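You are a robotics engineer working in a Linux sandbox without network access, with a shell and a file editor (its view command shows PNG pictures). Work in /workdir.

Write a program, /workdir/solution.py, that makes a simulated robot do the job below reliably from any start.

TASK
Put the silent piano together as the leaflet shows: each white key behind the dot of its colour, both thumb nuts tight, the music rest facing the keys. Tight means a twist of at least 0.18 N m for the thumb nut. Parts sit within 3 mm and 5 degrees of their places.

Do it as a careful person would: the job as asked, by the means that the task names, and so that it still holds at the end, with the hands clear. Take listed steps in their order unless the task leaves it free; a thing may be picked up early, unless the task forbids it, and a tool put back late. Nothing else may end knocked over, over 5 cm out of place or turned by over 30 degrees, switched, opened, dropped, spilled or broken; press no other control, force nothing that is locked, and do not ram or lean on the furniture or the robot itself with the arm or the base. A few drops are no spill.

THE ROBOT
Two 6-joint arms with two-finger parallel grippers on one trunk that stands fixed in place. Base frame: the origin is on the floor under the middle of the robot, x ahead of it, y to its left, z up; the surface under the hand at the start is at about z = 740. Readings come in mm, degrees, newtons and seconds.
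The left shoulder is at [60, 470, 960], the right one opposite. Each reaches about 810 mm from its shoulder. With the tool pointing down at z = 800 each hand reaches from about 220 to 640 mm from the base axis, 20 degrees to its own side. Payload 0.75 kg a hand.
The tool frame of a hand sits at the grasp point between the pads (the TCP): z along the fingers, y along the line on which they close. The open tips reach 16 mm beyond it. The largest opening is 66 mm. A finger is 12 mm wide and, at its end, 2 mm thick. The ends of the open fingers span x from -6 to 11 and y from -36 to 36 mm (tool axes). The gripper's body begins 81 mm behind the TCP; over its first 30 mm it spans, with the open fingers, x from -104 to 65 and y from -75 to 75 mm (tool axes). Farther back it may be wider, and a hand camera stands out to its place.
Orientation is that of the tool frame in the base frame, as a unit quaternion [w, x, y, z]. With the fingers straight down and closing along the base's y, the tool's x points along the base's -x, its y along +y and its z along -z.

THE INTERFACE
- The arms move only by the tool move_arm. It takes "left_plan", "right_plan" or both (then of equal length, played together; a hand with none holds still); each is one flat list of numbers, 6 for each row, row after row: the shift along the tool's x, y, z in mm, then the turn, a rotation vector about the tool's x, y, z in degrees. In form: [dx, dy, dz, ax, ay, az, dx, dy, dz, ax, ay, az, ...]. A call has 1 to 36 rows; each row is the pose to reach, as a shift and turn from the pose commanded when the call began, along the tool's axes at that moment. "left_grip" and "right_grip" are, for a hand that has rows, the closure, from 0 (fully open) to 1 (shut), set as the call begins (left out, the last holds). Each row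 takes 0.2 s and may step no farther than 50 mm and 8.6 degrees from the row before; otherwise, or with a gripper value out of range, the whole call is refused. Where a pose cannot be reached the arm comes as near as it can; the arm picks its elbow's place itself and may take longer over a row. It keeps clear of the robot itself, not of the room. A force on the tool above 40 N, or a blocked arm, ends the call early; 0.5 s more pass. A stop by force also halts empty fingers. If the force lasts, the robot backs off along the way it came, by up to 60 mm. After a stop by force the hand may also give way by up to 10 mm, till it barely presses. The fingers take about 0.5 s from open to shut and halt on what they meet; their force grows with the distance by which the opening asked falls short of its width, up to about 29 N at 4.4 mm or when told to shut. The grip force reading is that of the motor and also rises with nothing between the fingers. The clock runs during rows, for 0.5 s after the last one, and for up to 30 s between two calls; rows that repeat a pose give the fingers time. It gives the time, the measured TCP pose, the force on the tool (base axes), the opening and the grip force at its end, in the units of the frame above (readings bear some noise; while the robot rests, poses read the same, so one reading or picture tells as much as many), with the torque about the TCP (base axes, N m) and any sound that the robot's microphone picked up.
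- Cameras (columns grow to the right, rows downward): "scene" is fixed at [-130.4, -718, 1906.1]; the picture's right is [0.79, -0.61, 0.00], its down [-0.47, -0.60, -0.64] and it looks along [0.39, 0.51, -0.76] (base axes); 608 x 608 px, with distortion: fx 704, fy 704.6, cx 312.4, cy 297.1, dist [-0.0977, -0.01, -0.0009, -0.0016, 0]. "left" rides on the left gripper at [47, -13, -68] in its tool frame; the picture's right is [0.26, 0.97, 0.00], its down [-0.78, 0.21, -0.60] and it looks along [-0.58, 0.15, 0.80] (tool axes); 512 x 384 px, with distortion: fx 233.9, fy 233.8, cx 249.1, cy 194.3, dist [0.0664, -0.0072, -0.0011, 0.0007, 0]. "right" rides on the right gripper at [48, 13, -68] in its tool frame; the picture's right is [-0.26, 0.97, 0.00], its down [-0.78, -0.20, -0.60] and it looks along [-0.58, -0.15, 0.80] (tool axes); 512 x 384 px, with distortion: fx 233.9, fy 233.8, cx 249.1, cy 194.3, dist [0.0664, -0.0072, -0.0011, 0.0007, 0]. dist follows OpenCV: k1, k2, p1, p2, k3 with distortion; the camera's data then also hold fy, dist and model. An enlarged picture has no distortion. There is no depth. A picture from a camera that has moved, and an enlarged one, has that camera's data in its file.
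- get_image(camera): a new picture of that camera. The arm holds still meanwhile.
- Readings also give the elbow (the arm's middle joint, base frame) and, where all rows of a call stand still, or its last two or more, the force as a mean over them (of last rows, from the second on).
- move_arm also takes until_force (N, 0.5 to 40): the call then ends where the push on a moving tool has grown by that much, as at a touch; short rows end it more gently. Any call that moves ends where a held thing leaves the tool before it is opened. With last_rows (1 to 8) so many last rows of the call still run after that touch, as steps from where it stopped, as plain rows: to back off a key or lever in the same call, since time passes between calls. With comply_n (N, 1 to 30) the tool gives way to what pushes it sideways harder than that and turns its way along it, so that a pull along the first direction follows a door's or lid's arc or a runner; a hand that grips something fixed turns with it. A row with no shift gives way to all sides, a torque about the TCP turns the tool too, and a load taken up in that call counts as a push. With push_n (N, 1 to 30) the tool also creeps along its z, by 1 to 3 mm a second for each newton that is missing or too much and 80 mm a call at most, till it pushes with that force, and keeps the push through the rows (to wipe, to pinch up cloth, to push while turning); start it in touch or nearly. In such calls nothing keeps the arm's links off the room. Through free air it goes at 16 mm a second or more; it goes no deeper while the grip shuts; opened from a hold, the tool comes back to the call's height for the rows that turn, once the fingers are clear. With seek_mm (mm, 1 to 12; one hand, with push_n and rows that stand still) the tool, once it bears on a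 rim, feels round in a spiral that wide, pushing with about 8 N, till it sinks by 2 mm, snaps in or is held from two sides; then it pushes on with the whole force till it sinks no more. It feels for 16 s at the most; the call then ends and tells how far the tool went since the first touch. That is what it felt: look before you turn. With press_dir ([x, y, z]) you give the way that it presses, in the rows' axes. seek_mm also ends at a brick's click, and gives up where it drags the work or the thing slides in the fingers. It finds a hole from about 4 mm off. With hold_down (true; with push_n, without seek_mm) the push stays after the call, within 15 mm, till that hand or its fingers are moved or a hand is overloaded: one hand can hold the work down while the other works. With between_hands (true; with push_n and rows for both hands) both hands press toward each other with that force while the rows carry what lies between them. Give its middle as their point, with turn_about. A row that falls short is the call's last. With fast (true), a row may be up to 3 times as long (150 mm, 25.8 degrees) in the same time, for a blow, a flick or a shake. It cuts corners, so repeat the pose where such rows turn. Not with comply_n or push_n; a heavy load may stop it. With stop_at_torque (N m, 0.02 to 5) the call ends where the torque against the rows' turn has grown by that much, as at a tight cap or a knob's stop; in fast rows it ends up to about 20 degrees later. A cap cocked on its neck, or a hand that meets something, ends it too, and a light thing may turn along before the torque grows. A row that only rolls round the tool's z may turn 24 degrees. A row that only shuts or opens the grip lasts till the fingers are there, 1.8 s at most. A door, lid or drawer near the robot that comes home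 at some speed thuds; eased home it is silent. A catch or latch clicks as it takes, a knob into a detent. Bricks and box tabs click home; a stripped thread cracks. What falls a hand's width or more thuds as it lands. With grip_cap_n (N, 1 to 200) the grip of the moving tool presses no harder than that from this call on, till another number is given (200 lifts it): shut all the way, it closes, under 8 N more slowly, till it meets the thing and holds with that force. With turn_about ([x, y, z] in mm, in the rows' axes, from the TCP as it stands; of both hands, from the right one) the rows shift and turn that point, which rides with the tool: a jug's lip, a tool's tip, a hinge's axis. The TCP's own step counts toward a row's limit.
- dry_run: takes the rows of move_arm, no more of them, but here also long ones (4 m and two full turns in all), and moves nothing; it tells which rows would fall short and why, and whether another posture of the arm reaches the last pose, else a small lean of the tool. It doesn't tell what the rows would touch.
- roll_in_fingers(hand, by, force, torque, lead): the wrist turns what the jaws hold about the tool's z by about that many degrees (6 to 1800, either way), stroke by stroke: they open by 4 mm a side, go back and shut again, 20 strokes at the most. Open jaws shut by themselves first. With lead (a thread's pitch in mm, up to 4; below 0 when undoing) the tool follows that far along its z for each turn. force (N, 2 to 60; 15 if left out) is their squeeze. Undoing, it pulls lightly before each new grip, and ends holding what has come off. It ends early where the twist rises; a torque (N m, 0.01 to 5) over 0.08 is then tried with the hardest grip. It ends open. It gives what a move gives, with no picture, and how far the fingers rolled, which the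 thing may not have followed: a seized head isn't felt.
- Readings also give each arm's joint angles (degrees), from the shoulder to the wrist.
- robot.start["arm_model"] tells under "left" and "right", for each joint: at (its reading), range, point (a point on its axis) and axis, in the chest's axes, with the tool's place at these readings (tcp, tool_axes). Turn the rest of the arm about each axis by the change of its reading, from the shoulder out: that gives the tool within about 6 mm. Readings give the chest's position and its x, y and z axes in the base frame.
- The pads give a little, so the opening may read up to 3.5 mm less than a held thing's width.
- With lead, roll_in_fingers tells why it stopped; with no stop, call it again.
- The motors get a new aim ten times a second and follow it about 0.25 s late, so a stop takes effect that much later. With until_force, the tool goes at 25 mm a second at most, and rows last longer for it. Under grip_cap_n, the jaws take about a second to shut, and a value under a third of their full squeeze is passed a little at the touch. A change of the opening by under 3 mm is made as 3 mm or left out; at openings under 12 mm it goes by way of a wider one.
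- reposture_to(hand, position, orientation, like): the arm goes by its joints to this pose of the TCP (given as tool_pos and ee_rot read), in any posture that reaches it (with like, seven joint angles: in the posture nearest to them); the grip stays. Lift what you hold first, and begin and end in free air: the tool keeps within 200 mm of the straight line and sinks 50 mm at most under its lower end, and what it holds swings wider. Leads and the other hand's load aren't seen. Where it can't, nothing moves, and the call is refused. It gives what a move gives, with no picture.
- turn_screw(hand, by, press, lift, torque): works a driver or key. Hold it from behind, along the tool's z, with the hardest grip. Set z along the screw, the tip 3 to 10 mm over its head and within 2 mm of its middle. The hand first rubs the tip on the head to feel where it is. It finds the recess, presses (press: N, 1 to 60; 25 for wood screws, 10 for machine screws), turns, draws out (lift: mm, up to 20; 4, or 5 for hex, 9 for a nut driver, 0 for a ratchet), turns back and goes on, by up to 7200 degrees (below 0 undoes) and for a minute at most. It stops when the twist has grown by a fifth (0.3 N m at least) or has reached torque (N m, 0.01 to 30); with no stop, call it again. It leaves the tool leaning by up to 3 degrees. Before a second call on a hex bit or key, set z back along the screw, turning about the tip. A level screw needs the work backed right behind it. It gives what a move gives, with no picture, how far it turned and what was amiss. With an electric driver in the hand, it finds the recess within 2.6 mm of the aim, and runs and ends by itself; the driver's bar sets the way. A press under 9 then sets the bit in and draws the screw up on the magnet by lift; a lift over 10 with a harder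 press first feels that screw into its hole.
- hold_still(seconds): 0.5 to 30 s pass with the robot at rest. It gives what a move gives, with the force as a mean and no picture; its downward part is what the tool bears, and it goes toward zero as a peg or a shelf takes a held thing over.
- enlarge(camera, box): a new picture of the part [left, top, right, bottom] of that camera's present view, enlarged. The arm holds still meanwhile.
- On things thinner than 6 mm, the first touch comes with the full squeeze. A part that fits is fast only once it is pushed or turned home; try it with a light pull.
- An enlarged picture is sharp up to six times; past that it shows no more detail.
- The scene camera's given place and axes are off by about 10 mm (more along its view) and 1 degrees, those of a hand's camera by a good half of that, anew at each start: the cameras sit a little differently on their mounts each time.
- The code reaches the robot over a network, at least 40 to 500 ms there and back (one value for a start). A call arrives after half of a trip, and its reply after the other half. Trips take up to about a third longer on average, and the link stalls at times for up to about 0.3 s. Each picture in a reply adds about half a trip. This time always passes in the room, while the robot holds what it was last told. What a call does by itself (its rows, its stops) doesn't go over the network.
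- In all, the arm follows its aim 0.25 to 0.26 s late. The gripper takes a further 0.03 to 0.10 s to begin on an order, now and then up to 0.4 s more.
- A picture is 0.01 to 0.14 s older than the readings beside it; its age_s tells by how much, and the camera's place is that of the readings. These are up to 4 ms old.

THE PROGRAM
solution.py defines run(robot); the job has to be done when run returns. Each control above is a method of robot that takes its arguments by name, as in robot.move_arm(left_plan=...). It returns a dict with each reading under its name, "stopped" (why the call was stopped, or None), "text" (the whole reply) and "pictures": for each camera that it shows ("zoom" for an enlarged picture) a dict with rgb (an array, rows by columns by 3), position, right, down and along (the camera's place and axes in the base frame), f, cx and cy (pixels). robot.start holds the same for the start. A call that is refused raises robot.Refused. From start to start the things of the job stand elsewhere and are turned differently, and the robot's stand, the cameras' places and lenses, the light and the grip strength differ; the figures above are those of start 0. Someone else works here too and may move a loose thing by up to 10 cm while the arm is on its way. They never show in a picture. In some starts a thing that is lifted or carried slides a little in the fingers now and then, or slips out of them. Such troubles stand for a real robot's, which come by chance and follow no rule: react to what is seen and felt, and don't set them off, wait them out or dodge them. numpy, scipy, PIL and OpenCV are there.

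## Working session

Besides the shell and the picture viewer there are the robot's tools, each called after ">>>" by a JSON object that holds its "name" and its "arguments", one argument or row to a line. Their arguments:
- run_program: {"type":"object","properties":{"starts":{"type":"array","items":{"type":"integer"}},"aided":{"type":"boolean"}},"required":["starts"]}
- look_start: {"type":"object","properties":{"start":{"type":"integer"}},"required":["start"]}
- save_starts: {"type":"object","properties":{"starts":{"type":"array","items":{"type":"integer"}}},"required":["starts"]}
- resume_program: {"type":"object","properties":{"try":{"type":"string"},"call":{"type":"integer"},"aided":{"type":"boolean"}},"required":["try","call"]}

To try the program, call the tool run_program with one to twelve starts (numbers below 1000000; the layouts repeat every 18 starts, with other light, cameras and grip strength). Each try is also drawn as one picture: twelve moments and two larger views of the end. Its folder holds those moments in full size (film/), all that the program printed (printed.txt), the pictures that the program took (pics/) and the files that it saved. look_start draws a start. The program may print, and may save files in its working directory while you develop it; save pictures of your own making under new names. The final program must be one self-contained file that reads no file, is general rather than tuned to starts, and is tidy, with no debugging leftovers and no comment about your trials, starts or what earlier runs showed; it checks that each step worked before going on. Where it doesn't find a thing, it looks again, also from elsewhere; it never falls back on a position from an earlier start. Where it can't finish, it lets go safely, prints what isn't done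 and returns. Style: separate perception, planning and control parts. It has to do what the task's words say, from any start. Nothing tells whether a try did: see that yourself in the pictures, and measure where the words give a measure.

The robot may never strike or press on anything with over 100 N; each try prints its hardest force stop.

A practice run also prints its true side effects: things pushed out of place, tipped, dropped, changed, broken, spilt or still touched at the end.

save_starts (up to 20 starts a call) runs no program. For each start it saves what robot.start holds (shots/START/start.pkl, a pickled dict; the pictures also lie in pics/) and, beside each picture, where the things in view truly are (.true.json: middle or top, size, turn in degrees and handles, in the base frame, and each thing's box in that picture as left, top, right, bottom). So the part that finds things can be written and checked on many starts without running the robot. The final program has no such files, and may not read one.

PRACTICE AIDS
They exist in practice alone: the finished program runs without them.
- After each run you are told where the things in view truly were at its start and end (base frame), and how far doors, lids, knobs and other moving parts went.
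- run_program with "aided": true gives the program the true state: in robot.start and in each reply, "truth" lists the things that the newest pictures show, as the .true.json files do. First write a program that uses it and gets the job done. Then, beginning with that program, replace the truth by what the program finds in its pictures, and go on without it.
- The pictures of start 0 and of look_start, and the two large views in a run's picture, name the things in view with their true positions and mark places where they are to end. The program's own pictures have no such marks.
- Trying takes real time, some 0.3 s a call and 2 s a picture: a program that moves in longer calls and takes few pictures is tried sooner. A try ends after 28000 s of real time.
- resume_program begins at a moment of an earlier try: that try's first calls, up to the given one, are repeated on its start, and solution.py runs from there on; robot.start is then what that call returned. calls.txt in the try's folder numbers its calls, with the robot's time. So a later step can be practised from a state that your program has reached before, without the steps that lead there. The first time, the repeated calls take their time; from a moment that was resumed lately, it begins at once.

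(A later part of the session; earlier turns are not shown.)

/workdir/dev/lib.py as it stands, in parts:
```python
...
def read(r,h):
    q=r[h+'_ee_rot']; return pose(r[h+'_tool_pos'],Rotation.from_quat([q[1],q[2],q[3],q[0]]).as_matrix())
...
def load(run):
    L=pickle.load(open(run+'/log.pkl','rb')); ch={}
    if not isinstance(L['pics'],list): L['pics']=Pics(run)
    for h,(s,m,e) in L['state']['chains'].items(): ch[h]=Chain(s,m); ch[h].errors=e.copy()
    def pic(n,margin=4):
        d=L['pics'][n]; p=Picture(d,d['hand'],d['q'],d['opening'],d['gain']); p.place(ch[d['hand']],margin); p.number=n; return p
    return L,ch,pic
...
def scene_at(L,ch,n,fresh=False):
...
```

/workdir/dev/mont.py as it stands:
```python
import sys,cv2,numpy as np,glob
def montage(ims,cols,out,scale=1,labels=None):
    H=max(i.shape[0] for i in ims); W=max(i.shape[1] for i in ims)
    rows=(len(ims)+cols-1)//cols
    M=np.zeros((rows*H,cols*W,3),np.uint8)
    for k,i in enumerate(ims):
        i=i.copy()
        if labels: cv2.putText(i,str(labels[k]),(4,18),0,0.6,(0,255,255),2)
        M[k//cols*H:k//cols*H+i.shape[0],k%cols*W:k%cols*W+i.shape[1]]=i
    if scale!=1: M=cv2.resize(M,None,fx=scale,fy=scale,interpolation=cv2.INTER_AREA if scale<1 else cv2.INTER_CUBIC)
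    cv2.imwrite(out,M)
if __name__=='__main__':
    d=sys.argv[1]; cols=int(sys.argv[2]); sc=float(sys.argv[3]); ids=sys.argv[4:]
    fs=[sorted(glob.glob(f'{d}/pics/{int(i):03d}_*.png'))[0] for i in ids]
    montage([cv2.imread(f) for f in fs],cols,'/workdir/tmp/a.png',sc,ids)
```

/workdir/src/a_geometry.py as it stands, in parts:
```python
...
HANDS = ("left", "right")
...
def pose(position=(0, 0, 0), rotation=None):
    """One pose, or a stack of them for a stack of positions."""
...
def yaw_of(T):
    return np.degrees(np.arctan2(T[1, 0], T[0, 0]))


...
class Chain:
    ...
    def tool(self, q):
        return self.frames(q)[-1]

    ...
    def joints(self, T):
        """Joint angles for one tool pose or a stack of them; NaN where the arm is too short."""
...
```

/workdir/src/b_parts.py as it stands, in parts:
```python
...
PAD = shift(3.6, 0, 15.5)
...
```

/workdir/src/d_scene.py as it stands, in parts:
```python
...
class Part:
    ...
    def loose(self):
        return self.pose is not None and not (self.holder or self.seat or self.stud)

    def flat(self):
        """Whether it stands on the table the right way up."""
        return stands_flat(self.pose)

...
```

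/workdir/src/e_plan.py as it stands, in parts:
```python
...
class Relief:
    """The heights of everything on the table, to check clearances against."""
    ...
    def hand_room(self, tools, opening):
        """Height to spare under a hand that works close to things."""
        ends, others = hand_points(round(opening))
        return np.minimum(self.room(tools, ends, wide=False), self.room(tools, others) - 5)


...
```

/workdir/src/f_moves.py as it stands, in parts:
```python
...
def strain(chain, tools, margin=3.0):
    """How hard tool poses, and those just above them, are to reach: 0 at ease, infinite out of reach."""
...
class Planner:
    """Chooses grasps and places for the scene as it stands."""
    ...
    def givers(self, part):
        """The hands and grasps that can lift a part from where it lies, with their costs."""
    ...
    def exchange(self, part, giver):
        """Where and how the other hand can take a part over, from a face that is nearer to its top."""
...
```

```bash
cd /workdir && cat src/i_job.py
```

```text
# ======================================================================
# Control: turning a thumb nut
# ======================================================================

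class Screwing:
    """Turns a nut down its stud, stroke by stroke. The hand swings about the stud, so it may lean to reach it."""

    TWIST, TIGHT = 0.28, 0.22
    PITCH, THREAD_START = 1.0, 6.5
    CLEAR = NUT_SIZE + 10
    HOP = 7.0

    def __init__(self, scene, arm, nut, seat):
        self.scene, self.arm, self.nut, self.seat = scene, arm, nut, seat
        self.hold = turn("z", yaw_of(arm.tool() @ inverse(nut.grasp.hold))) @ nut.grasp.hold
        self.home = apply(scene.bed.pose @ seat.pose, (0, 0, 0))
        low, high = stroke_range(arm.chain, Relief(scene), pose(self.home), self.hold)
        self.stroke = np.clip((high - low) // 30 * 30, 30, 300)
        self.end = min(low + (high - low - self.stroke) / 2, max(low, -LEAST_STROKE))
        self.height, self.correction, self.pull = self.THREAD_START, np.zeros(3), np.zeros(3)
        self.idle_torques = None

    def grip_point(self):
        return (self.arm.tool() @ inverse(self.hold))[:3, 3]

    def angle(self):
        return self.end - 30 + (yaw_of(self.arm.tool() @ inverse(self.hold)) - self.end + 30) % 360

    def tool_at(self, point, angle):
        return pose(point) @ turn("z", angle) @ self.hold

    def swing(self, centre, by, move, fast, **options):
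        """Swing the hand about the upright through `centre`; it shifts by `move` early on."""
        start = pose(-centre) @ self.arm.goal()
        fractions = np.linspace(0, 1, int(abs(by) / (24 if fast else 8)) + 2)[1:]
        self.arm.sweep([pose(centre + move * min(3 * f, 1)) @ turn("z", f * by) @ start for f in fractions], fast=fast, **options)

    def twist(self, centre, by, move, fast=False):
        """Turn the nut clockwise; tells whether the twist grew to the set amount."""
        try:
            self.swing(centre, by, move + UP * self.PITCH * by / 360, fast, stop_at_torque=self.TWIST)
        except Stopped as stop:
            return "torque" in str(stop)
        return False

    def check_on_stud(self):
        """Make sure, before letting go, that the held nut has the stud in its bore."""
        picture = self.arm.picture()
        self.scene.measure_hold(picture, self.nut)
        self.scene.follow_bed(picture)
        offset = self.seat.offsets(self.scene.bed.pose, self.nut.pose)[0]
        if np.hypot(*offset[:2]) > 1.5 or offset[2] > self.seat.depth + 0.3:
            raise Trouble("the thumb nut didn't go on its stud")

    def start(self):
        """Set the held nut, which hovers over the stud, on the thread and give it a first stroke."""
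        arm, nut = self.arm, self.nut
        height = self.seat.offsets(self.scene.bed.pose, arm.tool() @ nut.in_hand)[0, 2]
        arm.rise(self.THREAD_START - 2.5 - height, 2.0)
        self.check_on_stud()
        centre = (arm.goal() @ nut.in_hand)[:3, 3]
        self.twist(centre, self.end, np.zeros(3))
        try:
            self.check_on_stud()
        except Trouble:
            self.swing(centre, -self.angle(), np.zeros(3), fast=False)
            raise
        nut.holder, nut.stud = None, self.seat

    def sight(self):
        """Correct the nut's height on the stud by a picture; tells whether that showed it."""
        height = self.scene.height_on_stud(self.arm.picture(), self.nut, self.height)
        if height is not None:
            self.height = max((self.height + height) / 2, 0.0)
        return height is not None

    def nut_point(self):
        return apply(self.scene.bed.pose @ self.seat.pose, self.height * UP)

    def hover(self):
        """The posture from which the work can be taken up again."""
        return self.arm.chain.joints(self.tool_at(self.nut_point() + HOVER * UP, self.end + self.stroke))

    def regrip(self):
        """Swing back with open fingers and bring them around the nut anew, learning how far the arm lands off."""
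        arm, start = self.arm, self.end + self.stroke
        arm.grip(self.CLEAR)
        if start - self.angle() > 5:
            self.swing(self.grip_point(), start - self.angle(), self.HOP * UP, fast=self.nut.grasp.tilt == 0)
        for allowed in (2.0, 2.5, 3.5):
            point = self.nut_point()
            arm.ease(self.tool_at(point + self.correction, start), self.HOP)
            self.correction = np.clip(self.correction - 0.5 * (self.grip_point() - point), -4, 4)
            self.sight()
            if np.abs(self.grip_point() - self.nut_point()).max() < allowed:
                return
        raise Trouble("the fingers didn't get around the thumb nut")

    def squeeze(self):
        self.arm.grip(0.0)
        if abs(self.arm.opening - NUT_SIZE + 1) > 2.5:
            raise Trouble("the fingers didn't close on the thumb nut")

    def turn_on(self):
        """One stroke, steered so that it doesn't drag the bed. Tells whether the nut's twist stopped it."""
        self.regrip()
        self.squeeze()
        before, angle = self.grip_point(), self.angle()
        far_to_go = self.nut.grasp.tilt == 0 and self.height > 1.5 + self.PITCH * self.stroke / 360
        stopped = self.twist((self.arm.goal() @ inverse(self.hold))[:3, 3], -self.stroke, self.pull, far_to_go)
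        dragged, lead = self.grip_point() - before, self.PITCH * (angle - self.angle()) / 360
        if not stopped:
            homeward = np.clip((self.home - self.nut_point()) * (0.2, 0.2, 0), -1, 1)
            self.pull = np.clip(self.pull + 0.5 * (homeward - lead * UP - dragged), -3, 3)
            self.scene.bed.pose = shift(*dragged[:2] / 2) @ self.scene.bed.pose
        self.height = max(self.height - lead, 0.0)
        return stopped

    def feel(self):
        """The torque about the upright after each of a few small steps."""
        centre, torques = (self.arm.goal() @ inverse(self.hold))[:3, 3], []
        for _ in range(int(min(self.stroke, 42) // 6)):
            self.swing(centre, -6, np.zeros(3), fast=False)
            torques.append(self.arm.moment[2])
        return np.array(torques)

    def twist_taken(self):
        """The twist that the nut takes: what small steps need with it, beyond what they need with open fingers."""
        if self.idle_torques is None:
            self.regrip()
            self.idle_torques = self.feel()
        self.regrip()
        self.squeeze()
        return (self.feel() - self.idle_torques).max()

    def tighten(self):
        """Go on until the nut is down and takes the wanted twist, or has had the fingers slip round it for two turns."""
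        unchecked = slipped = 0
        for _ in range(int(4200 / self.stroke)):
            stopped = self.turn_on()
            unchecked += self.stroke * (self.height < 0.8)
            if self.height < 1.5 and (stopped or unchecked >= 240):
                slipped += max(unchecked, 120) * (self.height < 0.5)
                if self.twist_taken() > self.TIGHT or slipped > 900:
                    return
                unchecked = 0
        raise Trouble("the thumb nut doesn't get tight")


# ======================================================================
# Control: handling the parts
# ======================================================================

class Job(Rig):
    """Fits the parts one after the other, checking each move by sight."""

    CAPTURE = {"white": 1.1, "black": 1.0, "rail": 1.2, "nut": 0.8, "rest": 1.1}
    SEATED = 2.5

    def __init__(self, robot):
        super().__init__(robot)
        self.screwing = self.last_arm = None

    def close_on(self, arm, part, grasp):
        """Bring the open fingers beside a part and shut them on it."""
        tool, outward, correction = grasp.tool(part.pose), part.pose[:3, :3] @ grasp.outward, np.zeros(3)
        for height, allowed in ((25.0, 2.2), (14.0, 2.8), (14.0, 4.5)):
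            arm.ease(pose(correction) @ tool, height, outward)
            miss = (arm.tool() - tool)[:3, 3]
            if np.linalg.norm(miss) < allowed and abs(miss @ outward) < 3.3:
                break
            correction -= np.clip(0.4 * miss, -1.5, 1.5)
        else:
            raise Trouble(f"the fingers didn't get beside the {part.name}")
        arm.grip(0.0)
        if not -4.5 < arm.opening - grasp.width < 2.5:
            arm.grip(grasp.opening)
            raise Trouble(f"the fingers didn't close on the {part.name}")
        across_pads = to_vector(inverse(arm.tool()) @ tool) * (1, 0, 1, 0, 1, 0)
        part.holder, part.grasp, part.in_hand, part.misses = arm.hand, grasp, from_vector(across_pads) @ inverse(grasp.hold), 0
        part.failures[arm.hand, grasp] -= 1
        self.last_arm = arm

    def fetch(self, pick):
        """Take a part from where it lies and see how it sits in the fingers."""
        scene, part, grasp, arm = self.scene, pick.part, pick.grasp, self.arms[pick.hand]
        planned = part.pose
        part.failures[arm.hand, grasp] += 1
        self.travel(arm, arm.chain.joints(grasp.tool(planned, HOVER)), grasp.opening)
        scene.confirm(arm.picture(), part)
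        if max(gap(planned, part.pose)) > 6:
            part.failures[arm.hand, grasp] -= 0.8
            raise Trouble(f"the {part.name} has moved")
        part.last_pose = part.pose
        self.close_on(arm, part, grasp)
        arm.rise(16.0 if part.flat() else HOVER)
        scene.measure_hold(arm.picture(), part)

    def hand_over(self, part):
        """Pass a part that is held by a side or its bottom to the other hand, a step toward turning it upright."""
        scene, giver, held = self.scene, self.arms[part.holder], part.grasp
        plan = Planner(scene).exchange(part, Hold(giver.hand, held, inverse(part.in_hand), 0.0))
        if plan.pose is None or part.misses >= TRIES_PER_HOLD:
            part.misses += 1
            return self.set_down(part, part.last_pose)
        taker, grasp = self.arms[plan.hand], plan.grasp
        part.misses += 1
        part.failures[taker.hand, grasp] += 1
        self.travel(giver, giver.chain.joints(plan.pose @ inverse(part.in_hand)))
        scene.measure_hold(giver.picture(), part)
        way_out = pose(STANDOFF * part.pose[:3, :3] @ held.outward) @ giver.goal()
        self.go(taker, taker.chain.joints(grasp.tool(part.pose, STANDOFF)), grasp.opening + 14)
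        try:
            taker.slide(grasp.tool(part.pose, HOVER + 10))
            scene.sight_offered(taker.picture(), part)
            self.close_on(taker, part, grasp)
        except Trouble:
            taker.grip(grasp.opening + 14)
            taker.slide(grasp.tool(part.pose, STANDOFF))
            raise
        giver.grip(held.opening + 10)
        giver.slide(way_out)
        self.park(giver)
        scene.measure_hold(taker.picture(), part)

    def let_go(self, arm, part):
        part.pose, part.holder = arm.tool() @ part.in_hand, None
        arm.grip(part.grasp.release)
        arm.rise(HOVER)

    def set_down(self, part, spot):
        arm = self.arms[part.holder]
        part.failures[arm.hand, part.grasp] += part.misses
        part.relays += 1
        self.travel(arm, arm.chain.joints(raised(spot, 14.0) @ inverse(part.in_hand)))
        arm.slide(raised(spot, -1.0) @ inverse(part.in_hand), 4.0)
        self.let_go(arm, part)
        part.pose = level(part.pose) if stands_flat(spot) else part.pose
        self.scene.confirm(arm.picture(), part)

    def sight_on_bed(self, arm, part):
        picture = arm.picture()
        self.scene.measure_hold(picture, part)
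        self.scene.follow_bed(picture)

    def align(self, arm, part, seat):
        """Bring a part's holes just above their pins."""
        bed, tolerance, correction = self.scene.bed, self.CAPTURE[part.kind], np.zeros(3)

        def miss():
            offsets = seat.offsets(bed.pose, arm.tool() @ part.in_hand)
            return max(np.linalg.norm(offsets[:, :2], axis=1).max(), np.abs(offsets[:, 2] - seat.depth - 4).max() / 3)

        for attempt in range(3):
            for again in range(4):
                tool = raised(seat.nearest(bed.pose, arm.tool() @ part.in_hand), seat.depth + 4) @ inverse(part.in_hand)
                arm.ease(pose(correction) @ tool, 20.0 if part.kind == "black" else 12.0)
                if miss() < tolerance * (1 + 0.1 * again):
                    break
                correction += 0.25 * np.clip((tool - arm.tool())[:3, 3], -2, 2)
            self.sight_on_bed(arm, part)
            if miss() < tolerance * (1.3 + 0.3 * attempt):
                return
        raise Trouble(f"the {part.name} doesn't come over its pins")

    def lower(self, arm, part, delivery):
        """Take a part down over its pins. If it lands on them, rub it about lightly until the holes find them."""
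        scene, seat = self.scene, delivery.seat
        bottom = raised(arm.goal(), delivery.lift - seat.depth - 4)
        for rubs in range(3):
            arm.slide(bottom, 3.5)
            scene.measure_hold(arm.picture(), part)
            offsets = seat.offsets(scene.bed.pose, part.pose)
            aside = np.abs(offsets[:, :2]).max()
            if offsets[:, 2].max() < seat.depth - 4 and aside < 5:
                return
            if aside > 3.5 or rubs == 2:
                raise Trouble(f"the {part.name} didn't go over its pins")
            goal = seat.nearest(scene.bed.pose, part.pose)
            bottom = pose(-0.5 * goal[:3, :2] @ offsets[:, :2].mean(0)) @ raised(goal, delivery.lift) @ inverse(part.in_hand)
            centre = raised(bottom, seat.depth - 6 - delivery.lift)
            arm.slide(centre, 3.5)
            arm.sweep([shift(2 * np.cos(angle), 2 * np.sin(angle)) @ centre for angle in np.linspace(0, 2 * np.pi, 11)] + [centre])

    def insert(self, part, delivery):
        """Lower the held part over its pins and leave it there."""
        scene, seat, arm = self.scene, delivery.seat, self.arms[part.holder]
        part.misses += 1
        self.travel(arm, arm.chain.joints(raised(delivery.pose, seat.depth + 18) @ inverse(part.in_hand)))
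        self.sight_on_bed(arm, part)
        self.align(arm, part, seat)
        if part.kind == "nut":
            self.screwing = Screwing(scene, arm, part, seat)
            self.screwing.start()
            return self.finish_nut()
        self.lower(arm, part, delivery)
        self.let_go(arm, part)
        self.settle(arm, part, seat)

    def height_in_seat(self, arm, part, seat):
        """How high a part stands on its pins, seen from where the hand is or else from farther off."""
        height = self.scene.above_seat(arm.picture(), part, seat)
        for picture in self.views_of(part.shape, part.pose, 2) if height is None else ():
            height = self.scene.above_seat(picture, part, seat)
            if height is not None:
                break
        if height is None or height > seat.depth - 3:
            raise Trouble(f"the {part.name} isn't on its pins")
        return height

    def settle(self, arm, part, seat):
        """See that a part has sunk to its seat, and press it home with shut fingers if it hasn't."""
        for presses in range(3):
            height = self.height_in_seat(arm, part, seat)
            if height < self.SEATED + presses:
                return self.scene.join(part, seat)
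            tips = apply(part.grasp.hold @ PAD, (0, 0, 0))
            to_top = 1e3 * (1 - cast([(part.shape, np.eye(4))], tips + 1e3 * UP, -1e3 * UP[None])[0][0])
            tool = raised(seat.nearest(self.scene.bed.pose, part.pose) @ part.grasp.hold, to_top)
            self.travel(arm, arm.chain.joints(raised(tool, height + 18)))
            arm.grip(0.0)
            arm.ease(tool, height + 8)
            arm.rise(25.0, **arm.closure(part.grasp.opening))
        raise Trouble(f"the {part.name} doesn't sink to its seat")

    def finish_nut(self):
        arm, nut = self.screwing.arm, self.screwing.nut
        self.screwing.tighten()
        arm.grip(Screwing.CLEAR)
        arm.rise(HOVER)
        self.scene.join(nut, nut.stud)

    def resume_nut(self):
        """Go back to a nut that was left on its stud, if it is still there."""
        scene, screwing, nut = self.scene, self.screwing, self.screwing.nut
        self.travel(screwing.arm, screwing.hover(), Screwing.CLEAR)
        if not screwing.sight() and screwing.height > screwing.THREAD_START - 1:
            nut.stud = None
            nut.lose()
            raise Trouble("the thumb nut has come off its stud")
        self.finish_nut()

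    def take_up(self, parts):
        """With empty hands: see to a fallen part or a half-turned nut, else fetch the next part."""
        scene = self.scene
        stray = next((part for part in scene.parts if part.loose() and not part.flat()), None)
        seat = stray in parts and stray.kind != "nut" and stray.misses <= TRIES_PER_HOLD and scene.pinned_seat(stray)
        if seat:
            stray.misses += 2
            self.settle(self.last_arm, stray, seat)
        elif stray:
            self.fetch(Planner(scene).rescue(stray))
        elif any(part.stud for part in parts):
            self.resume_nut()
        else:
            pick = Planner(scene).next_pick([part for part in parts if part.pose is not None])
            self.fetch(pick)
            if pick.spot is not None:
                self.set_down(pick.part, pick.spot)

    def deliver(self, part, due):
        """Get rid of the held part: to the other hand, to the table or, if that is `due`, to its seat."""
        if part.grasp.quarter_turns:
            return self.hand_over(part)
        delivery = Planner(self.scene).delivery(part, due)
        if delivery.seat is None:
            self.set_down(part, delivery.pose)
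        else:
            self.insert(part, delivery)

    def step(self, parts):
        """One move toward seating one of the parts."""
        scene = self.scene
        for wanted in ([scene.bed], parts):
            if all(part.pose is None for part in wanted):
                self.search()
            if all(part.pose is None for part in wanted):
                raise Trouble(f"the {wanted[0].name} is not to be seen")
        if scene.held() is None:
            self.take_up(parts)
        while scene.held() is not None:
            self.deliver(scene.held(), scene.held() in parts)

    def recover(self):
        """Get clear of the work after a setback, and look for what it has made go missing."""
        scene, part = self.scene, self.scene.held()
        if part is not None:
            arm = self.arms[part.holder]
            arm.grip(0.0)
            if abs(arm.opening - part.grasp.width + 1) > 3.5:
                part.pose = arm.tool() @ part.in_hand
                part.lose()
        elif self.screwing and self.screwing.nut.stud:
            self.screwing.arm.grip(Screwing.CLEAR)
        for arm in self.arms.values():
            if arm.tool()[2, 3] < TABLE_Z + 170:
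                arm.rise(30.0)
        if scene.held() is None:
            self.search(most=6)

    def unseated(self, kind):
        return [part for part in self.scene.parts if part.kind == kind and part.seat is None]

    def fit_all(self, kind):
        """Seat all parts of a kind, retrying after setbacks."""
        setbacks = 0
        for _ in range(12 + 6 * len(self.unseated(kind))):
            try:
                self.step(self.unseated(kind))
                setbacks = 0
            except Trouble:
                setbacks += 1
                if setbacks > 8:
                    raise
                with suppress(Trouble):
                    self.recover()
            if not self.unseated(kind):
                return
        raise Trouble(f"the {self.unseated(kind)[0].name} doesn't get to its place")

    def withdraw(self):
        """Put down whatever is still held and take the hands clear."""
        with suppress(Trouble):
            self.recover()
        for _ in range(3):
            if self.scene.held() is not None:
                with suppress(Trouble):
                    self.scene.bed.pose = self.scene.bed.last_pose if self.scene.bed.pose is None else self.scene.bed.pose
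                    self.deliver(self.scene.held(), due=False)
        for arm in sorted(self.arms.values(), key=lambda arm: abs(arm.tool()[1, 3])):
            with suppress(Trouble):
                self.park(arm)


def run(robot):
    job = Job(robot)
    try:
        job.survey()
        for kind in STEPS:
            job.fit_all(kind)
    except (Trouble, robot.Refused) as trouble:
        left = Counter(part.name for kind in STEPS for part in job.unseated(kind))
        print(f"Stopped: {trouble}. Not fitted: {', '.join(f'{count} x {name}' for name, count in left.items())}.")
    else:
        print("The piano is put together.")
    job.withdraw()
```

```bash
cd /workdir && cat dev/trace.py && cat dev/e9.py dev/e10.py && cat tmp/f4.py && cat tmp/v4.py && cat tmp/f3.py
```

```text
# ---------------------------------------------------------------- development only
import pickle, time, traceback, os
np.set_printoptions(precision=2, suppress=True, linewidth=200)
LOG = {'calls': [], 'pics': 0}; LAST = {}
NOTES = open('notes.txt', 'w')
def note(*a): print('[%d %.0f]' % (len(LOG['calls']), LOG.get('clock', 0)), *a, file=NOTES, flush=True)
class Spy:
    def __init__(s, r): s.r = r; s.start = r.start; s.Refused = r.Refused
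    def __getattr__(s, n):
        def f(**kw):
            rep = getattr(s.r, n)(**kw)
            LOG['calls'].append((n, kw, {k: v for k, v in rep.items() if k != 'pictures'})); LOG['clock'] = rep.get('clock', LOG.get('clock', 0))
            if n == 'enlarge': LAST.update(rep['pictures']['zoom'], hand=kw['camera'], call=len(LOG['calls']), truth=rep.get('truth')); LOG['pics'] += 1
            elif n != 'get_image':
                lines = [t for t in rep['text'].split('\n') if not t.startswith(('left_', 'right_', 'chest', 'clock')) and 'joints allow' not in t and t.strip()]
                if rep.get('stopped') or 'reach' in rep['text'] or n not in ('move_arm', 'reposture_to') or 'sound' in rep['text'] or 'heard' in rep['text']: note(n, rep.get('stopped'), lines)
            return rep
        return f
_picture = Arm.picture
def picture(self, *a, **k):
    p = _picture(self, *a, **k); p.number = LOG['pics'] - 1
    LAST.update(q=p.q, opening=p.opening, gain=COLOURS[TABLE] / np.median(self.table_colours or [COLOURS[TABLE]], axis=0), parts=snapshot(JOB[0]))
    pickle.dump(LAST, open('p_%d.pkl' % p.number, 'wb')); return p
Arm.picture = picture
JOB = []
def snapshot(job):
    sc = job.scene
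    return [(p.name, p.pose, p.holder, p.in_hand, None if p.seat is None else sc.seats.index(p.seat), None if p.grasp is None else p.grasps.index(p.grasp), p.last_pose) for p in sc.parts]
def state(job):
    return dict(chains={h: (a.chain.shoulder, a.chain.mount, a.chain.errors.copy()) for h, a in job.arms.items()},
                parts=snapshot(job), learned={h: a.learned.copy() for h, a in job.arms.items()},
                colours={h: list(a.table_colours) for h, a in job.arms.items()}, table=None if job.scene.table is None else (job.scene.table.inland, job.scene.table.heights))
def traced(cls, name, before=None, after=None):
    f = getattr(cls, name)
    def g(self, *a, **k):
        b = before(self, *a, **k) if before else None
        try: r = f(self, *a, **k)
        except Trouble as e:
            if not getattr(e, 'noted', 0): e.noted = 1; note('TROUBLE in', name, e)
            raise
        if after: after(self, b, r, *a, **k)
        return r
    setattr(cls, name, g)
def gdesc(part, g):
    tip = (g.hold @ PAD)[:3, 3]; return '%.0f,%.0f,%.0f/%d yaw%.0f' % (*tip, g.tilt, yaw_of(g.hold)) + (' rescue%s' % g.outward.round() if g.rescue else '')
traced(Job, 'fetch', lambda s, pk: note('FETCH', pk.part.name, pk.hand, gdesc(pk.part, pk.grasp), 'cost %.1f' % pk.cost, 'at', pk.part.pose[:2, 3], '' if pk.spot is None else 'relay to %s' % pk.spot[:2, 3]))
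traced(Job, 'insert', lambda s, p, d: note('INSERT', p.name, d.seat.pose[:3, 3], 'lift %.1f' % d.lift, 'q', s.arms[p.holder].chain.joints(d.pose @ inverse(p.in_hand)).round()))
traced(Job, 'set_down', lambda s, p, T: note('SET DOWN', p.name, T[:2, 3]))
traced(Job, 'step')
traced(Rig, 'look_from', None, lambda s, b, r, arm, q: note('look', arm.hand, 'pic', r.number, 'doubt %.2f' % s.scene.calibration.doubt(arm.hand), 'missing', [p.name[:5] for p in s.scene.missing()] if len(s.scene.missing()) < 6 else len(s.scene.missing())))
traced(Arm, 'ease', None, lambda s, b, r, T, *a: note('  ease', to_vector(pose(-T[:3, 3]) @ s.tool() @ pose(rotation=T[:3, :3].T)), 'dq', s.q - s.chain.joints(T), s.direction.astype(int)))
traced(Arm, 'grip', None, lambda s, b, r, o, **k: note('  grip', o, '->', s.opening))
FITS = []
traced(Scene, 'close_fit', None, lambda s, b, r, *a: FITS.append('%d/%.2f' % (r.count, r.share)))
def fits(): t = ' '.join(FITS); FITS.clear(); return t
traced(Scene, 'confirm', lambda s, pic, p: p.pose, lambda s, b, r, pic, p: note('  confirm', p.name, 'pic', pic.number, to_vector(inverse(b) @ p.pose), fits()))
traced(Scene, 'measure_hold', lambda s, pic, p: p.in_hand, lambda s, b, r, pic, p: note('  hold pic', pic.number, to_vector(inverse(b) @ p.in_hand), fits()))
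traced(Scene, 'above_seat', None, lambda s, b, r, pic, p, seat: note('  above_seat pic', pic.number, r, seat.offsets(s.bed.pose, p.pose).ravel(), fits()))
def _off(s, b, r, arm, p):
    seat = min(s.scene.open_seats(p), key=lambda seat: np.abs(seat.offsets(s.scene.bed.pose, p.pose)[:, :2]).max()); note('  offsets', seat.offsets(s.scene.bed.pose, p.pose).ravel())
traced(Job, 'sight_on_bed', None, _off)
def run(robot):
    t0, c0 = time.time(), time.process_time(); spy = Spy(robot); job = Job(spy); job.robot = spy; JOB.append(job)
    try: main(job)
    except Exception: print(traceback.format_exc()[-700:]); note(traceback.format_exc())
    finally:
        LOG['state'] = state(job); LOG['start'] = dict(robot.start); pickle.dump(LOG, open('log.pkl', 'wb'))
        print('real %.0f cpu %.0f pics %d' % (time.time() - t0, time.process_time() - c0, LOG['pics']), 'mem', __import__('resource').getrusage(0).ru_maxrss // 1024)
def restore(job, S):
    sc = job.scene
    for h, a in job.arms.items():
        a.chain.shoulder, a.chain.mount, a.chain.errors = S['chains'][h][0], S['chains'][h][1], S['chains'][h][2].copy(); a.table_colours = list(S['colours'][h]); a.learned = S['learned'][h].copy()
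    for p, (n, T, holder, in_hand, seat, grasp, *_) in zip(sc.parts, S['parts']):
        p.pose, p.last_pose, p.holder, p.in_hand, p.grasp = T, T, holder, in_hand, None if grasp is None else p.grasps[grasp]
        if seat is not None: sc.join(p, sc.seats[seat])
    t = sc.table = TableMap.__new__(TableMap); t.inland, t.heights = S['table']
def surveyed(job):
    key = '/workdir/cache/%s.pkl' % '_'.join('%.1f' % v for v in job.robot.start['pictures']['scene']['position'])
    if os.path.exists(key):
        restore(job, pickle.load(open(key, 'rb')))
        for a in job.arms.values(): a.grip(66.0); job.lenses[a.hand] = a.picture()
    else:
        job.survey(); LOG['surveyed'] = (key, state(job))
def zoom(arm,P,size):
    C=arm.chain.camera(arm.q); X=apply(inverse(C),P); u=X[:2]/X[2]*234+[249,194]; w=np.clip(size/X[2]*234/2,45,250)
    u=np.clip(u,[w,w*.75],[512-w,384-w*.75]); return arm.picture([u[0]-w,u[1]-w*.75,u[0]+w,u[1]+w*.75])
traced(Scene, 'find_again', None, lambda s, b, r, pic, p: note('  find_again', p.name, 'pic', pic.number, None if p.pose is None else (p.pose[:3, 3].round(), p.pose[2, :3]), fits()))
traced(Scene, 'sight_offered', lambda s, pic, p: p.pose, lambda s, b, r, pic, p: note('  offered pic', pic.number, to_vector(inverse(b) @ p.pose), fits()))
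traced(Job, 'hand_over', lambda s, p: note('HAND OVER', p.name), lambda s, b, r, p: note('  handed', p.holder, gdesc(p, p.grasp), p.pose[:3, 3], [a.q.round() for a in s.arms.values()]))
traced(Screwing, 'feel', None, lambda s, b, r: note('  feel', r, '' if s.idle_torques is None else r - s.idle_torques))
traced(Job, 'lower', None, lambda s, b, r, arm, p, d: note('  lowered', d.seat.offsets(s.scene.bed.pose, p.pose).ravel()))
traced(Arm, 'sweep', lambda s, tools, **k: note('  RUB') if len(tools) == 12 and not k else None)
traced(Scene, 'follow_bed', lambda s, pic: s.bed.pose, lambda s, b, r, pic: note('  bed pic', pic.number, to_vector(inverse(b) @ s.bed.pose), fits()))
traced(Scene, 'height_on_stud', None, lambda s, b, r, pic, nut, h: note('  on_stud pic', pic.number, r, 'thought %.1f' % h, nut.stud.offsets(s.bed.pose, nut.pose).ravel(), fits()))
traced(Screwing, 'start', lambda s: note('SCREW start stroke', s.stroke, 'end', s.end, 'tilt', s.nut.grasp.tilt))
traced(Screwing, 'check_on_stud', None, lambda s, b, r: note('  on stud', s.seat.offsets(s.scene.bed.pose, s.nut.pose).ravel()))
traced(Screwing, 'twist', lambda s, *a, **k: (s.grip_point(), s.angle()), lambda s, b, r, c, by, move, *a, **k: note('  twist', by, 'stop', r, 'turned %.0f' % (s.angle() - b[1]), 'from', b[0] - s.nut_point(), 'dragged', s.grip_point() - b[0], 'pull', move, 'h %.1f' % s.height))
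traced(Screwing, 'regrip'); traced(Screwing, 'tighten')
traced(Job, 'recover', lambda s: note('RECOVER'))
traced(Scene, 'join', lambda s, p, seat: note('SEATED', p.name))
def main(job):
    job.survey(); LOG['surveyed'] = state(job); note('SURVEYED', [(p.name[:3], None if p.pose is None else p.pose[:2, 3].round().tolist()) for p in job.scene.parts]); out = ['survey %.0f' % LOG['clock']]
    for kind in STEPS:
        try: job.fit_all(kind); out.append('%s %.0f' % (kind, LOG['clock']))
        except (Trouble, job.robot.Refused) as e:
            out.append('%s FAILED (%d left) %s %.0f' % (kind, len(job.unseated(kind)), e, LOG['clock'])); note(out[-1])
            if kind in ('rail',) or job.scene.held(): break
    print('; '.join(out)); job.withdraw()
def drop(job, part, mode, rng):
    sc = job.scene; planner = Planner(sc)
    giver = min((g for g in planner.givers(part) if g.grasp.exact), key=lambda g: g.cost)
    job.fetch(Pick(part, giver.hand, giver.grasp, 0, None)); arm = job.arms[part.holder]; relief = Relief(sc); axes = part.lies[0].pose
    for _ in range(600):
        if mode == 'bed': T = shift(*(sc.bed.pose[:2, 3] + rng.uniform(-150, 150, 2)), TABLE_Z) @ turn('z', rng.uniform(0, 360)) @ axes
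        else: T = shift(*rng.uniform(-25, 25, 2)) @ part.last_pose @ inverse(axes) @ turn('z', rng.uniform(-10, 10)) @ turn('x', mode * (1 if part.kind == 'rest' else rng.choice([-1, 1]))) @ axes
        pts = np.concatenate([apply(inverse(part.in_hand), np.concatenate(hand_points(40))), underside(part.shape)])
        T = raised(T, 20 - relief.room(T, pts)); tool = T @ inverse(part.in_hand)
        if np.isfinite(strain(arm.chain, tool)) and sc.table.from_edge(apply(T, part.shape.middle)) > 70 and T[2, 3] < TABLE_Z + 100: break
    else: raise Trouble('no drop pose')
    job.travel(arm, arm.chain.joints(tool)); note('DROP', part.name, mode, T[:3, 3])
    part.pose = arm.tool() @ part.in_hand; part.lose(); arm.grip(50.0); arm.rise(25.0)
def put_right(job, part):
    sc = job.scene; seen = []
    for k in range(7):
        try:
            if part.pose is None: job.search(most=5)
            if part.pose is None: return 'not found %s' % seen
            if sc.held() is None:
                seen.append((round(part.pose[2, 3] - TABLE_Z), round(lean_of(part.pose))))
                if all(p.flat() for p in sc.parts if p.loose()): return 'ok %s' % seen
                job.take_up([])
            while sc.held(): job.deliver(sc.held(), False)
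        except Trouble as e:
            note('TROUBLE', e); seen.append(str(e)[-28:])
            with suppress(Trouble): job.recover()
    return 'FAILED %s' % seen
def main(job):
    surveyed(job); sc = job.scene; rng = np.random.default_rng(int(abs(job.robot.start['pictures']['scene']['position'][0]) * 10))
    pick = lambda kind: (lambda ps: ps[rng.integers(len(ps))])([p for p in sc.parts if p.kind == kind and p.pose is not None])
    trials = [('black', 50), [('white', 'bed'), ('black', 'bed'), ('rail', 'bed')][rng.integers(3)], [('white', 62), ('rest', -30), ('rail', 65), ('nut', 'bed')][rng.integers(4)]]
    for kind, mode in trials:
        if LOG.get('clock', 0) > 420 or sc.held(): break
        part = pick(kind)
        try: drop(job, part, mode, rng)
        except Trouble as e:
            print(kind, mode, 'no drop', e)
            with suppress(Trouble): job.recover()
        t = LOG['clock']; r = put_right(job, part); print(part.name, mode, r, '%.0f s' % (LOG['clock'] - t)); note('RESULT', r)
    job.withdraw()
exec(open('/workdir/dev/lib.py').read())
import re,resource
ims=[]
for a in sys.argv[1:]:
    s,n,*nm=a.split(':'); n=int(n); run='runs/'+(s if '_' in s else '015_start'+s); L,ch,pic=load(run); sc=scene_at(L,ch,n); p=pic(n); sc.hints=[]
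    P=[q for q in sc.missing() if q.last_pose is not None and (not nm or q.kind==nm[0])][0]; t=time.time(); F=[]
    cf=Scene.close_fit
    def spy(s,*a): f=cf(s,*a); F.append(f); return f
    Scene.close_fit=spy; sc.find_again(p,P); Scene.close_fit=cf; found=P.pose; P.pose=None; news=p.news(sc.bodies())
    print(a,P.name,'%.1fs'%(time.time()-t),'FOUND %s %s'%(found[:3,3].round(),found[2,:3].round(1)) if found is not None else 'hint' if sc.hints else 'none')
    F.sort(key=lambda f:-f.merit())
    for f in F[:int(os.environ.get('K',1))]:
        lie=P.nearest_lie(f.pose[2,:3]); T=f.pose@inverse(lie.pose); inside=apply(T,lie.template.points[lie.template.materials!=TABLE]-5*UP)
        ov=max(shape.contains(apply(inverse(at),inside),0).mean() for shape,at in sc.bodies()); sh,ag=lie.template.support(news,T)
        print('   ',f.count,'%.2f'%f.share,f.pinned,'ov %.2f'%ov,'news %.2f'%ag,'raw %.2f'%lie.template.support(p,T)[1],sh,f.pose[:3,3].round(),f.pose[2,:3].round(1))
    T=found if found is not None else F[0].pose if F else P.last_pose
    im=overlay(p,[(P.shape,T)]+[b for b in sc.bodies()][:0],2); c=np.clip(2*p.pixels_of(apply(T,P.shape.middle)),(256,192),(768,576)).astype(int); im=im[c[1]-192:c[1]+192,c[0]-256:c[0]+256].copy(); cv2.putText(im,a,(5,18),0,0.55,(0,255,255),1); ims.append(im)
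while len(ims)%3: ims.append(ims[0]*0)
cv2.imwrite('tmp/v.png',np.vstack([np.hstack(ims[i:i+3]) for i in range(0,len(ims),3)])); print('mem',resource.getrusage(0).ru_maxrss//1024)
exec(open('/workdir/dev/lib.py').read())
ims=[]; Z=1.0
for a in sys.argv[1:]:
    run,n=a.split(':'); n=int(n); L,ch,pic=load('runs/'+run); sc=scene_at(L,ch,n); p=pic(n); P=sc.held()
    if P: sc.measure_hold(p,P)
    im=overlay(p,sc.bodies(),Z); cs,_=cv2.findContours(cv2.resize(p.blind.astype(np.uint8),None,fx=Z,fy=Z),cv2.RETR_LIST,cv2.CHAIN_APPROX_SIMPLE); cv2.drawContours(im,cs,-1,(255,0,255),1); cv2.putText(im,a,(5,18),0,0.55,(0,255,255),1); ims.append(im)
while len(ims)%3: ims.append(ims[0]*0)
cv2.imwrite('tmp/v.png',np.vstack([np.hstack(ims[i:i+3]) for i in range(0,len(ims),3)])); print('ok')
exec(open('/workdir/dev/lib.py').read())
L,ch,pic=load('runs/014_start2'); sc=scene_at(L,ch,60)
rng=np.random.default_rng(0)
for kind in ('black','white','rail','rest'):
    P=[p for p in sc.parts if p.kind==kind and p.loose()][0]; T0=P.pose
    for lie in P.lies[1:]:
        P.pose=level(T0@inverse(P.lies[0].pose))@lie.pose; t=time.time(); pl=Planner(sc)
        try:
            pk=pl.rescue(P); e=pl.exchange(P,Hold(pk.hand,pk.grasp,pk.grasp.hold,0)); d=lambda g:((g.hold@PAD)[:3,3].round(),g.tilt,g.quarter_turns)
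            print(kind,lie.pose[2,:3].round(1),pk.hand,d(pk.grasp),'%.1f'%pk.cost,'->',d(e.grasp),e.pose[:3,3].round(),e.pose[2,:3].round(1),ch[pk.hand].joints(e.pose@pk.grasp.hold).round(),ch[e.hand].joints(e.pose@e.grasp.hold).round(),'%.1fs'%(time.time()-t))
        except Trouble as x: print(kind,lie.pose[2,:3].round(1),x,len(pl.givers(P)),'%.1fs'%(time.time()-t))
    P.pose=T0
```

```bash
cd /workdir && cat dev/lib.py; ls runs/015_start4; cat runs/015_start4/notes.txt | cut -c1-200 | tail -40
```

```text
import os; os.environ["OMP_NUM_THREADS"]=os.environ["OPENBLAS_NUM_THREADS"]="1"
import sys,json,glob,pickle,time; sys.path.insert(0,'/workdir/dev')
for f in sorted(glob.glob('/workdir/src/*.py')): exec(compile(open(f).read(),f,'exec'))
from mont import montage
np.set_printoptions(precision=2,suppress=True,linewidth=200)
def camT(p): return pose(p['position'],orthonormal(np.array([p['right'],p['down'],p['along']]).T))
def read(r,h):
    q=r[h+'_ee_rot']; return pose(r[h+'_tool_pos'],Rotation.from_quat([q[1],q[2],q[3],q[0]]).as_matrix())
def overlay(pic,bodies,sc=1,reach=1.5):
    im=cv2.resize(np.clip(pic.rgb,0,255).astype(np.uint8)[...,::-1],None,fx=sc,fy=sc,interpolation=cv2.INTER_CUBIC)
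    for k,(shape,T) in enumerate(bodies):
        e=Edges(pic,shape,T,bodies[:k]+bodies[k+1:])
        if not len(e.ids): continue
        e.search(T,reach*max(1,pic.f/400)); uv=pic.pixels_of(apply(T,e.points)); m=np.full(len(uv),9.); m[e.found]=np.abs(e.misses(T)[0])/e.slack[e.found]
        for q,mm,f in zip(uv,m,e.found): cv2.circle(im,tuple(np.round((q+.5)*sc-.5).astype(int).tolist()),1,(0,255,0) if mm<.7 else (0,255,255) if f else (0,0,255),-1)
    return im
class Pics:
    def __init__(s,run):
        os.makedirs(run+'/p',exist_ok=True)
        for f in glob.glob(run+'/p_*.pkl'): os.rename(f,f.replace('/p_','/p/'))
        s.run=run; s.n=len(glob.glob(run+'/p/*.pkl'))
    def __len__(s): return s.n
    def __getitem__(s,n): return pickle.load(open('%s/p/%d.pkl'%(s.run,n),'rb'))
def load(run):
    L=pickle.load(open(run+'/log.pkl','rb')); ch={}
    if not isinstance(L['pics'],list): L['pics']=Pics(run)
    for h,(s,m,e) in L['state']['chains'].items(): ch[h]=Chain(s,m); ch[h].errors=e.copy()
    def pic(n,margin=4):
        d=L['pics'][n]; p=Picture(d,d['hand'],d['q'],d['opening'],d['gain']); p.place(ch[d['hand']],margin); p.number=n; return p
    return L,ch,pic
def tri(obs):
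    A=np.zeros((3,3)); b=np.zeros(3); R=[]
    for p,uv in obs:
        d=unit(p.rays(np.array(uv,float))); M=np.eye(3)-np.outer(d,d); A+=M; b+=M@p.pose[:3,3]; R.append((M,p.pose[:3,3]))
    X=np.linalg.solve(A,b); return X,max(np.linalg.norm(M@(X-o)) for M,o in R)
def ortho(p,T,z,xr,yr,res=0.2):
    xs,ys=np.arange(*xr,res),np.arange(*yr,res)[::-1]; P=np.stack([*np.meshgrid(xs,ys),np.full((len(ys),len(xs)),z)],-1)
    uv=p.pixels_of(apply(T,P)).astype(np.float32); return cv2.remap(np.clip(p.rgb,0,255).astype(np.uint8)[...,::-1],uv[...,0],uv[...,1],cv2.INTER_CUBIC)
def wire(p,bodies,sc=1,im=None):
    im=cv2.resize(np.clip(p.rgb,0,255).astype(np.uint8)[...,::-1],None,fx=sc,fy=sc,interpolation=cv2.INTER_CUBIC) if im is None else im
    for shape,T in bodies:
        for q in p.pixels_of(apply(T,shape.points)):
            if np.abs(q).max()<3000: cv2.circle(im,tuple(np.round((q+.5)*sc-.5).astype(int).tolist()),0,(0,255,0),-1)
    return im
_SC=[]; _BED={}
def scene_at(L,ch,n,fresh=False):
    if not _SC or fresh: _SC[:]=[Scene(ch)]
    sc=_SC[0]; sc.chains=ch; rows=L['pics'][n]['parts'] if n is not None else L['state']['parts']
    for p,(nm,T,holder,in_hand,seat,grasp,*last) in zip(sc.parts,rows):
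        p.pose,p.last_pose,p.holder,p.in_hand,p.grasp=T,last[0] if last else T,holder,in_hand,None if grasp is None or grasp>=len(p.grasps) else p.grasps[grasp]
        p.seat=None if seat is None else sc.seats[seat]
    key=tuple(r[4] for r in rows)
    if key not in _BED: sc.join(sc.bed,None); _BED[key]=(sc.bed.shape,sc.bed.template)
    sc.bed.shape,sc.bed.template=_BED[key]
    if L['state']['table'] is not None: t=sc.table=TableMap.__new__(TableMap); t.inland,t.heights=L['state']['table']
    return sc
calls.txt
film
film.png
log.pkl
notes.txt
p
pics
printed.txt
solution.py
[26 51]   find_again black key pic 7 (array([ 509., -527.,  766.]), array([ 0.  , -0.06, -1.  ])) 6/0.08 34/0.15 46/0.51 29/0.15 11/0.13 63/0.34 49/0.15 67/0.43 52/0.15 39/0.43 24/0.15 26/0.27 24/0.24
[26 51] look right pic 7 doubt 5.00 missing []
[26 51] FETCH black key right 0,-62,11/18 yaw-90 rescue[ 0. -0. -1.] cost 0.9 at [ 509.28 -527.41] 
[28 62]   confirm black key pic 8 [  9.45   7.09  19.95  -2.21 -90.12   3.59] 50/0.28 42/0.33 99/0.70 97/0.64 84/0.15 52/0.30 106/0.77 111/0.77 49/0.40
[28 62] TROUBLE in fetch the black key has moved
[28 62] TROUBLE the black key has moved
[29 64] TROUBLE no hand can take up the fallen black key
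[30 66] TROUBLE no hand can take up the fallen black key
[31 67] TROUBLE no hand can take up the fallen black key
[32 69] TROUBLE no hand can take up the fallen black key
[32 69] TROUBLE no hand can take up the fallen black key
[32 69] RESULT FAILED [(79, 149), "black key isn't where it was", (26, 176), 'the black key has moved', (6, 90), 'take up the fallen black key', (6, 90), 'take up the fallen black key', (6, 90), 'take
[32 69] FETCH key rail left 0,0,4/12 yaw0 cost 0.0 at [343.81 197.68] 
[35 74]   confirm key rail pic 9 [-0.55  0.17 -0.17 -0.03  0.07  0.13] 248/1.00
[36 77]   ease [ 1.   -0.79  1.63 -0.15 -0.13 -0.31] dq [ 0.04 -0.15 -0.18 -0.03  0.21  0.33] [ 1  1  1 -1 -1  1]
[37 78]   grip 0.0 -> 27.0
[39 80]   hold pic 10 [ 0.28 -0.1   0.09 -0.04 -0.15  0.08] 225/0.97
[40 84] DROP key rail bed [397.31 -24.13 791.4 ]
[41 85]   grip 50.0 -> 49.9
[45 96]   find_again key rail pic 11 (array([402., -21., 788.]), array([ 0.23,  0.61, -0.76])) 39/0.80 24/0.15 67/0.86 34/0.47 7/0.21 12/0.18 18/0.18 10/0.28 44/0.29 59/0.15 82/0.77 87/0.67 27/0.15 27
[45 96] look right pic 11 doubt 5.00 missing []
[45 96] TROUBLE no hand can take up the fallen black key
[45 96] TROUBLE no hand can take up the fallen black key
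[45 96] TROUBLE no hand can take up the fallen black key
[45 96] TROUBLE no hand can take up the fallen black key
[45 96] TROUBLE no hand can take up the fallen black key
[45 96] TROUBLE no hand can take up the fallen black key
[45 96] TROUBLE no hand can take up the fallen black key
[45 96] RESULT FAILED [(48, 139), 'take up the fallen black key', (48, 139), 'take up the fallen black key', (48, 139), 'take up the fallen black key', (48, 139), 'take up the fallen black key', (48, 
[45 96] Traceback (most recent call last):
  File "solution.py", line 2506, in run
    try: main(job)
         ~~~~^^^^^
  File "solution.py", line 2570, in main
    try: drop(job, part, mode, rng)
         ~~~~^^^^^^^^^^^^^^^^^^^^^^
  File "solution.py", line 2537, in drop
    giver = min((g for g in planner.givers(part) if g.grasp.exact), key=lambda g: g.cost)
ValueError: min() iterable argument is empty
```

```bash
cd /workdir && cat > tmp/g1.py <<'E'
exec(open('/workdir/dev/lib.py').read())
L,ch,pic=load('runs/015_start4'); sc=scene_at(L,ch,9)
P=[p for p in sc.parts if p.loose() and not p.flat()][0]; print(P.name,P.pose[:3,3],P.pose[2,:3],yaw_of(P.pose))
pl=Planner(sc); relief=Relief(sc,without=[P])
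for g in P.grasps:
    f=P.pose[2,:3]@g.outward
    if f>0.6:
        print((g.hold@PAD)[:3,3].round(),g.tilt,'room %.1f'%relief.hand_room(g.tool(P.pose),g.opening),'strain',[round(float(strain(ch[h],g.tool(P.pose))),1) for h in HANDS], ch['right'].joints(g.tool(P.pose)).round()) if g.tilt in (33,-25) and abs((g.hold@PAD)[0,3])>1 else None
print(len(pl.givers(P)))
for gv in pl.givers(P): print((gv.grasp.hold@PAD)[:3,3].round(),gv.grasp.tilt,gv.cost,pl.exchange(P,gv).cost)
E
python3 tmp/g1.py; python3 tmp/v4.py 015_start4:8 015_start1:11 015_start2:26 015_start7:12 015_start5:25 015_start11:11
```

```text
black key [ 515.51 -518.17  746.16] [-1.  0.  0.] -8.289585858323102
[ -3. -62.  13.] -25 room -19.7 strain [inf, inf] [ -7.  44.  84.  -3.  76. 176.]
[ -3. -62.  13.] 33 room -49.6 strain [inf, inf] [-10.  24. 136. 164.  14.   7.]
[ -3. -62.  13.] -25 room -37.5 strain [inf, inf] [ -9.  24. 129.  50.   3. -58.]
[ -3. -62.  13.] 33 room -19.8 strain [inf, 0.0] [-7. 52. 73. -3. 88. -4.]
[ -3. -28.  13.] -25 room -19.7 strain [inf, inf] [ -7.  50.  73.  -3.  82. 176.]
[ -3. -28.  13.] 33 room -45.4 strain [inf, inf] [ -9.  27. 128. 160.  10.  12.]
[ -3. -28.  13.] -25 room -19.7 strain [inf, inf] [ -9.  27. 122.  18.   7. -25.]
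[ -3. -28.  13.] 33 room -19.8 strain [inf, 0.1] [-7. 58. 59. -3. 95. -4.]
[-3. 22.  7.] -25 room -6.2 strain [inf, inf] [ -6.  60.  51.  -2.  93. 176.]
[-3. 22.  7.] 33 room -53.5 strain [inf, inf] [ -8.  32. 117. 137.   4.  37.]
[-3. 22.  8.] -25 room -6.2 strain [inf, inf] [ -7.  32. 110.   6.  13. -12.]
[-3. 22.  8.] 33 room -6.9 strain [inf, inf] [ -6.  75.  24.  -3. 113.  -4.]
[-3. 55.  7.] -25 room -8.6 strain [inf, inf] [ -6.  74.  25.  -2. 107. 176.]
[-3. 55.  7.] 33 room -8.7 strain [inf, inf] [ -7.  35. 109.  41.   3. 133.]
[-3. 55.  8.] -25 room -8.6 strain [inf, 0.8] [ -7.  36. 101.   4.  17.  -9.]
[-3. 55.  8.] 33 room -8.7 strain [inf, inf] [-6. nan nan nan nan nan]
[-3. 92.  7.] -25 room -8.7 strain [inf, inf] [-6. nan nan nan nan nan]
[-3. 92.  7.] 33 room -8.7 strain [inf, inf] [ -7.  39. 100.  12.   8. 162.]
[-3. 92.  8.] -25 room -8.6 strain [inf, 0.2] [-7. 41. 91.  2. 23. -7.]
[-3. 92.  8.] 33 room -8.8 strain [inf, inf] [-6. nan nan nan nan nan]
0
ok
```

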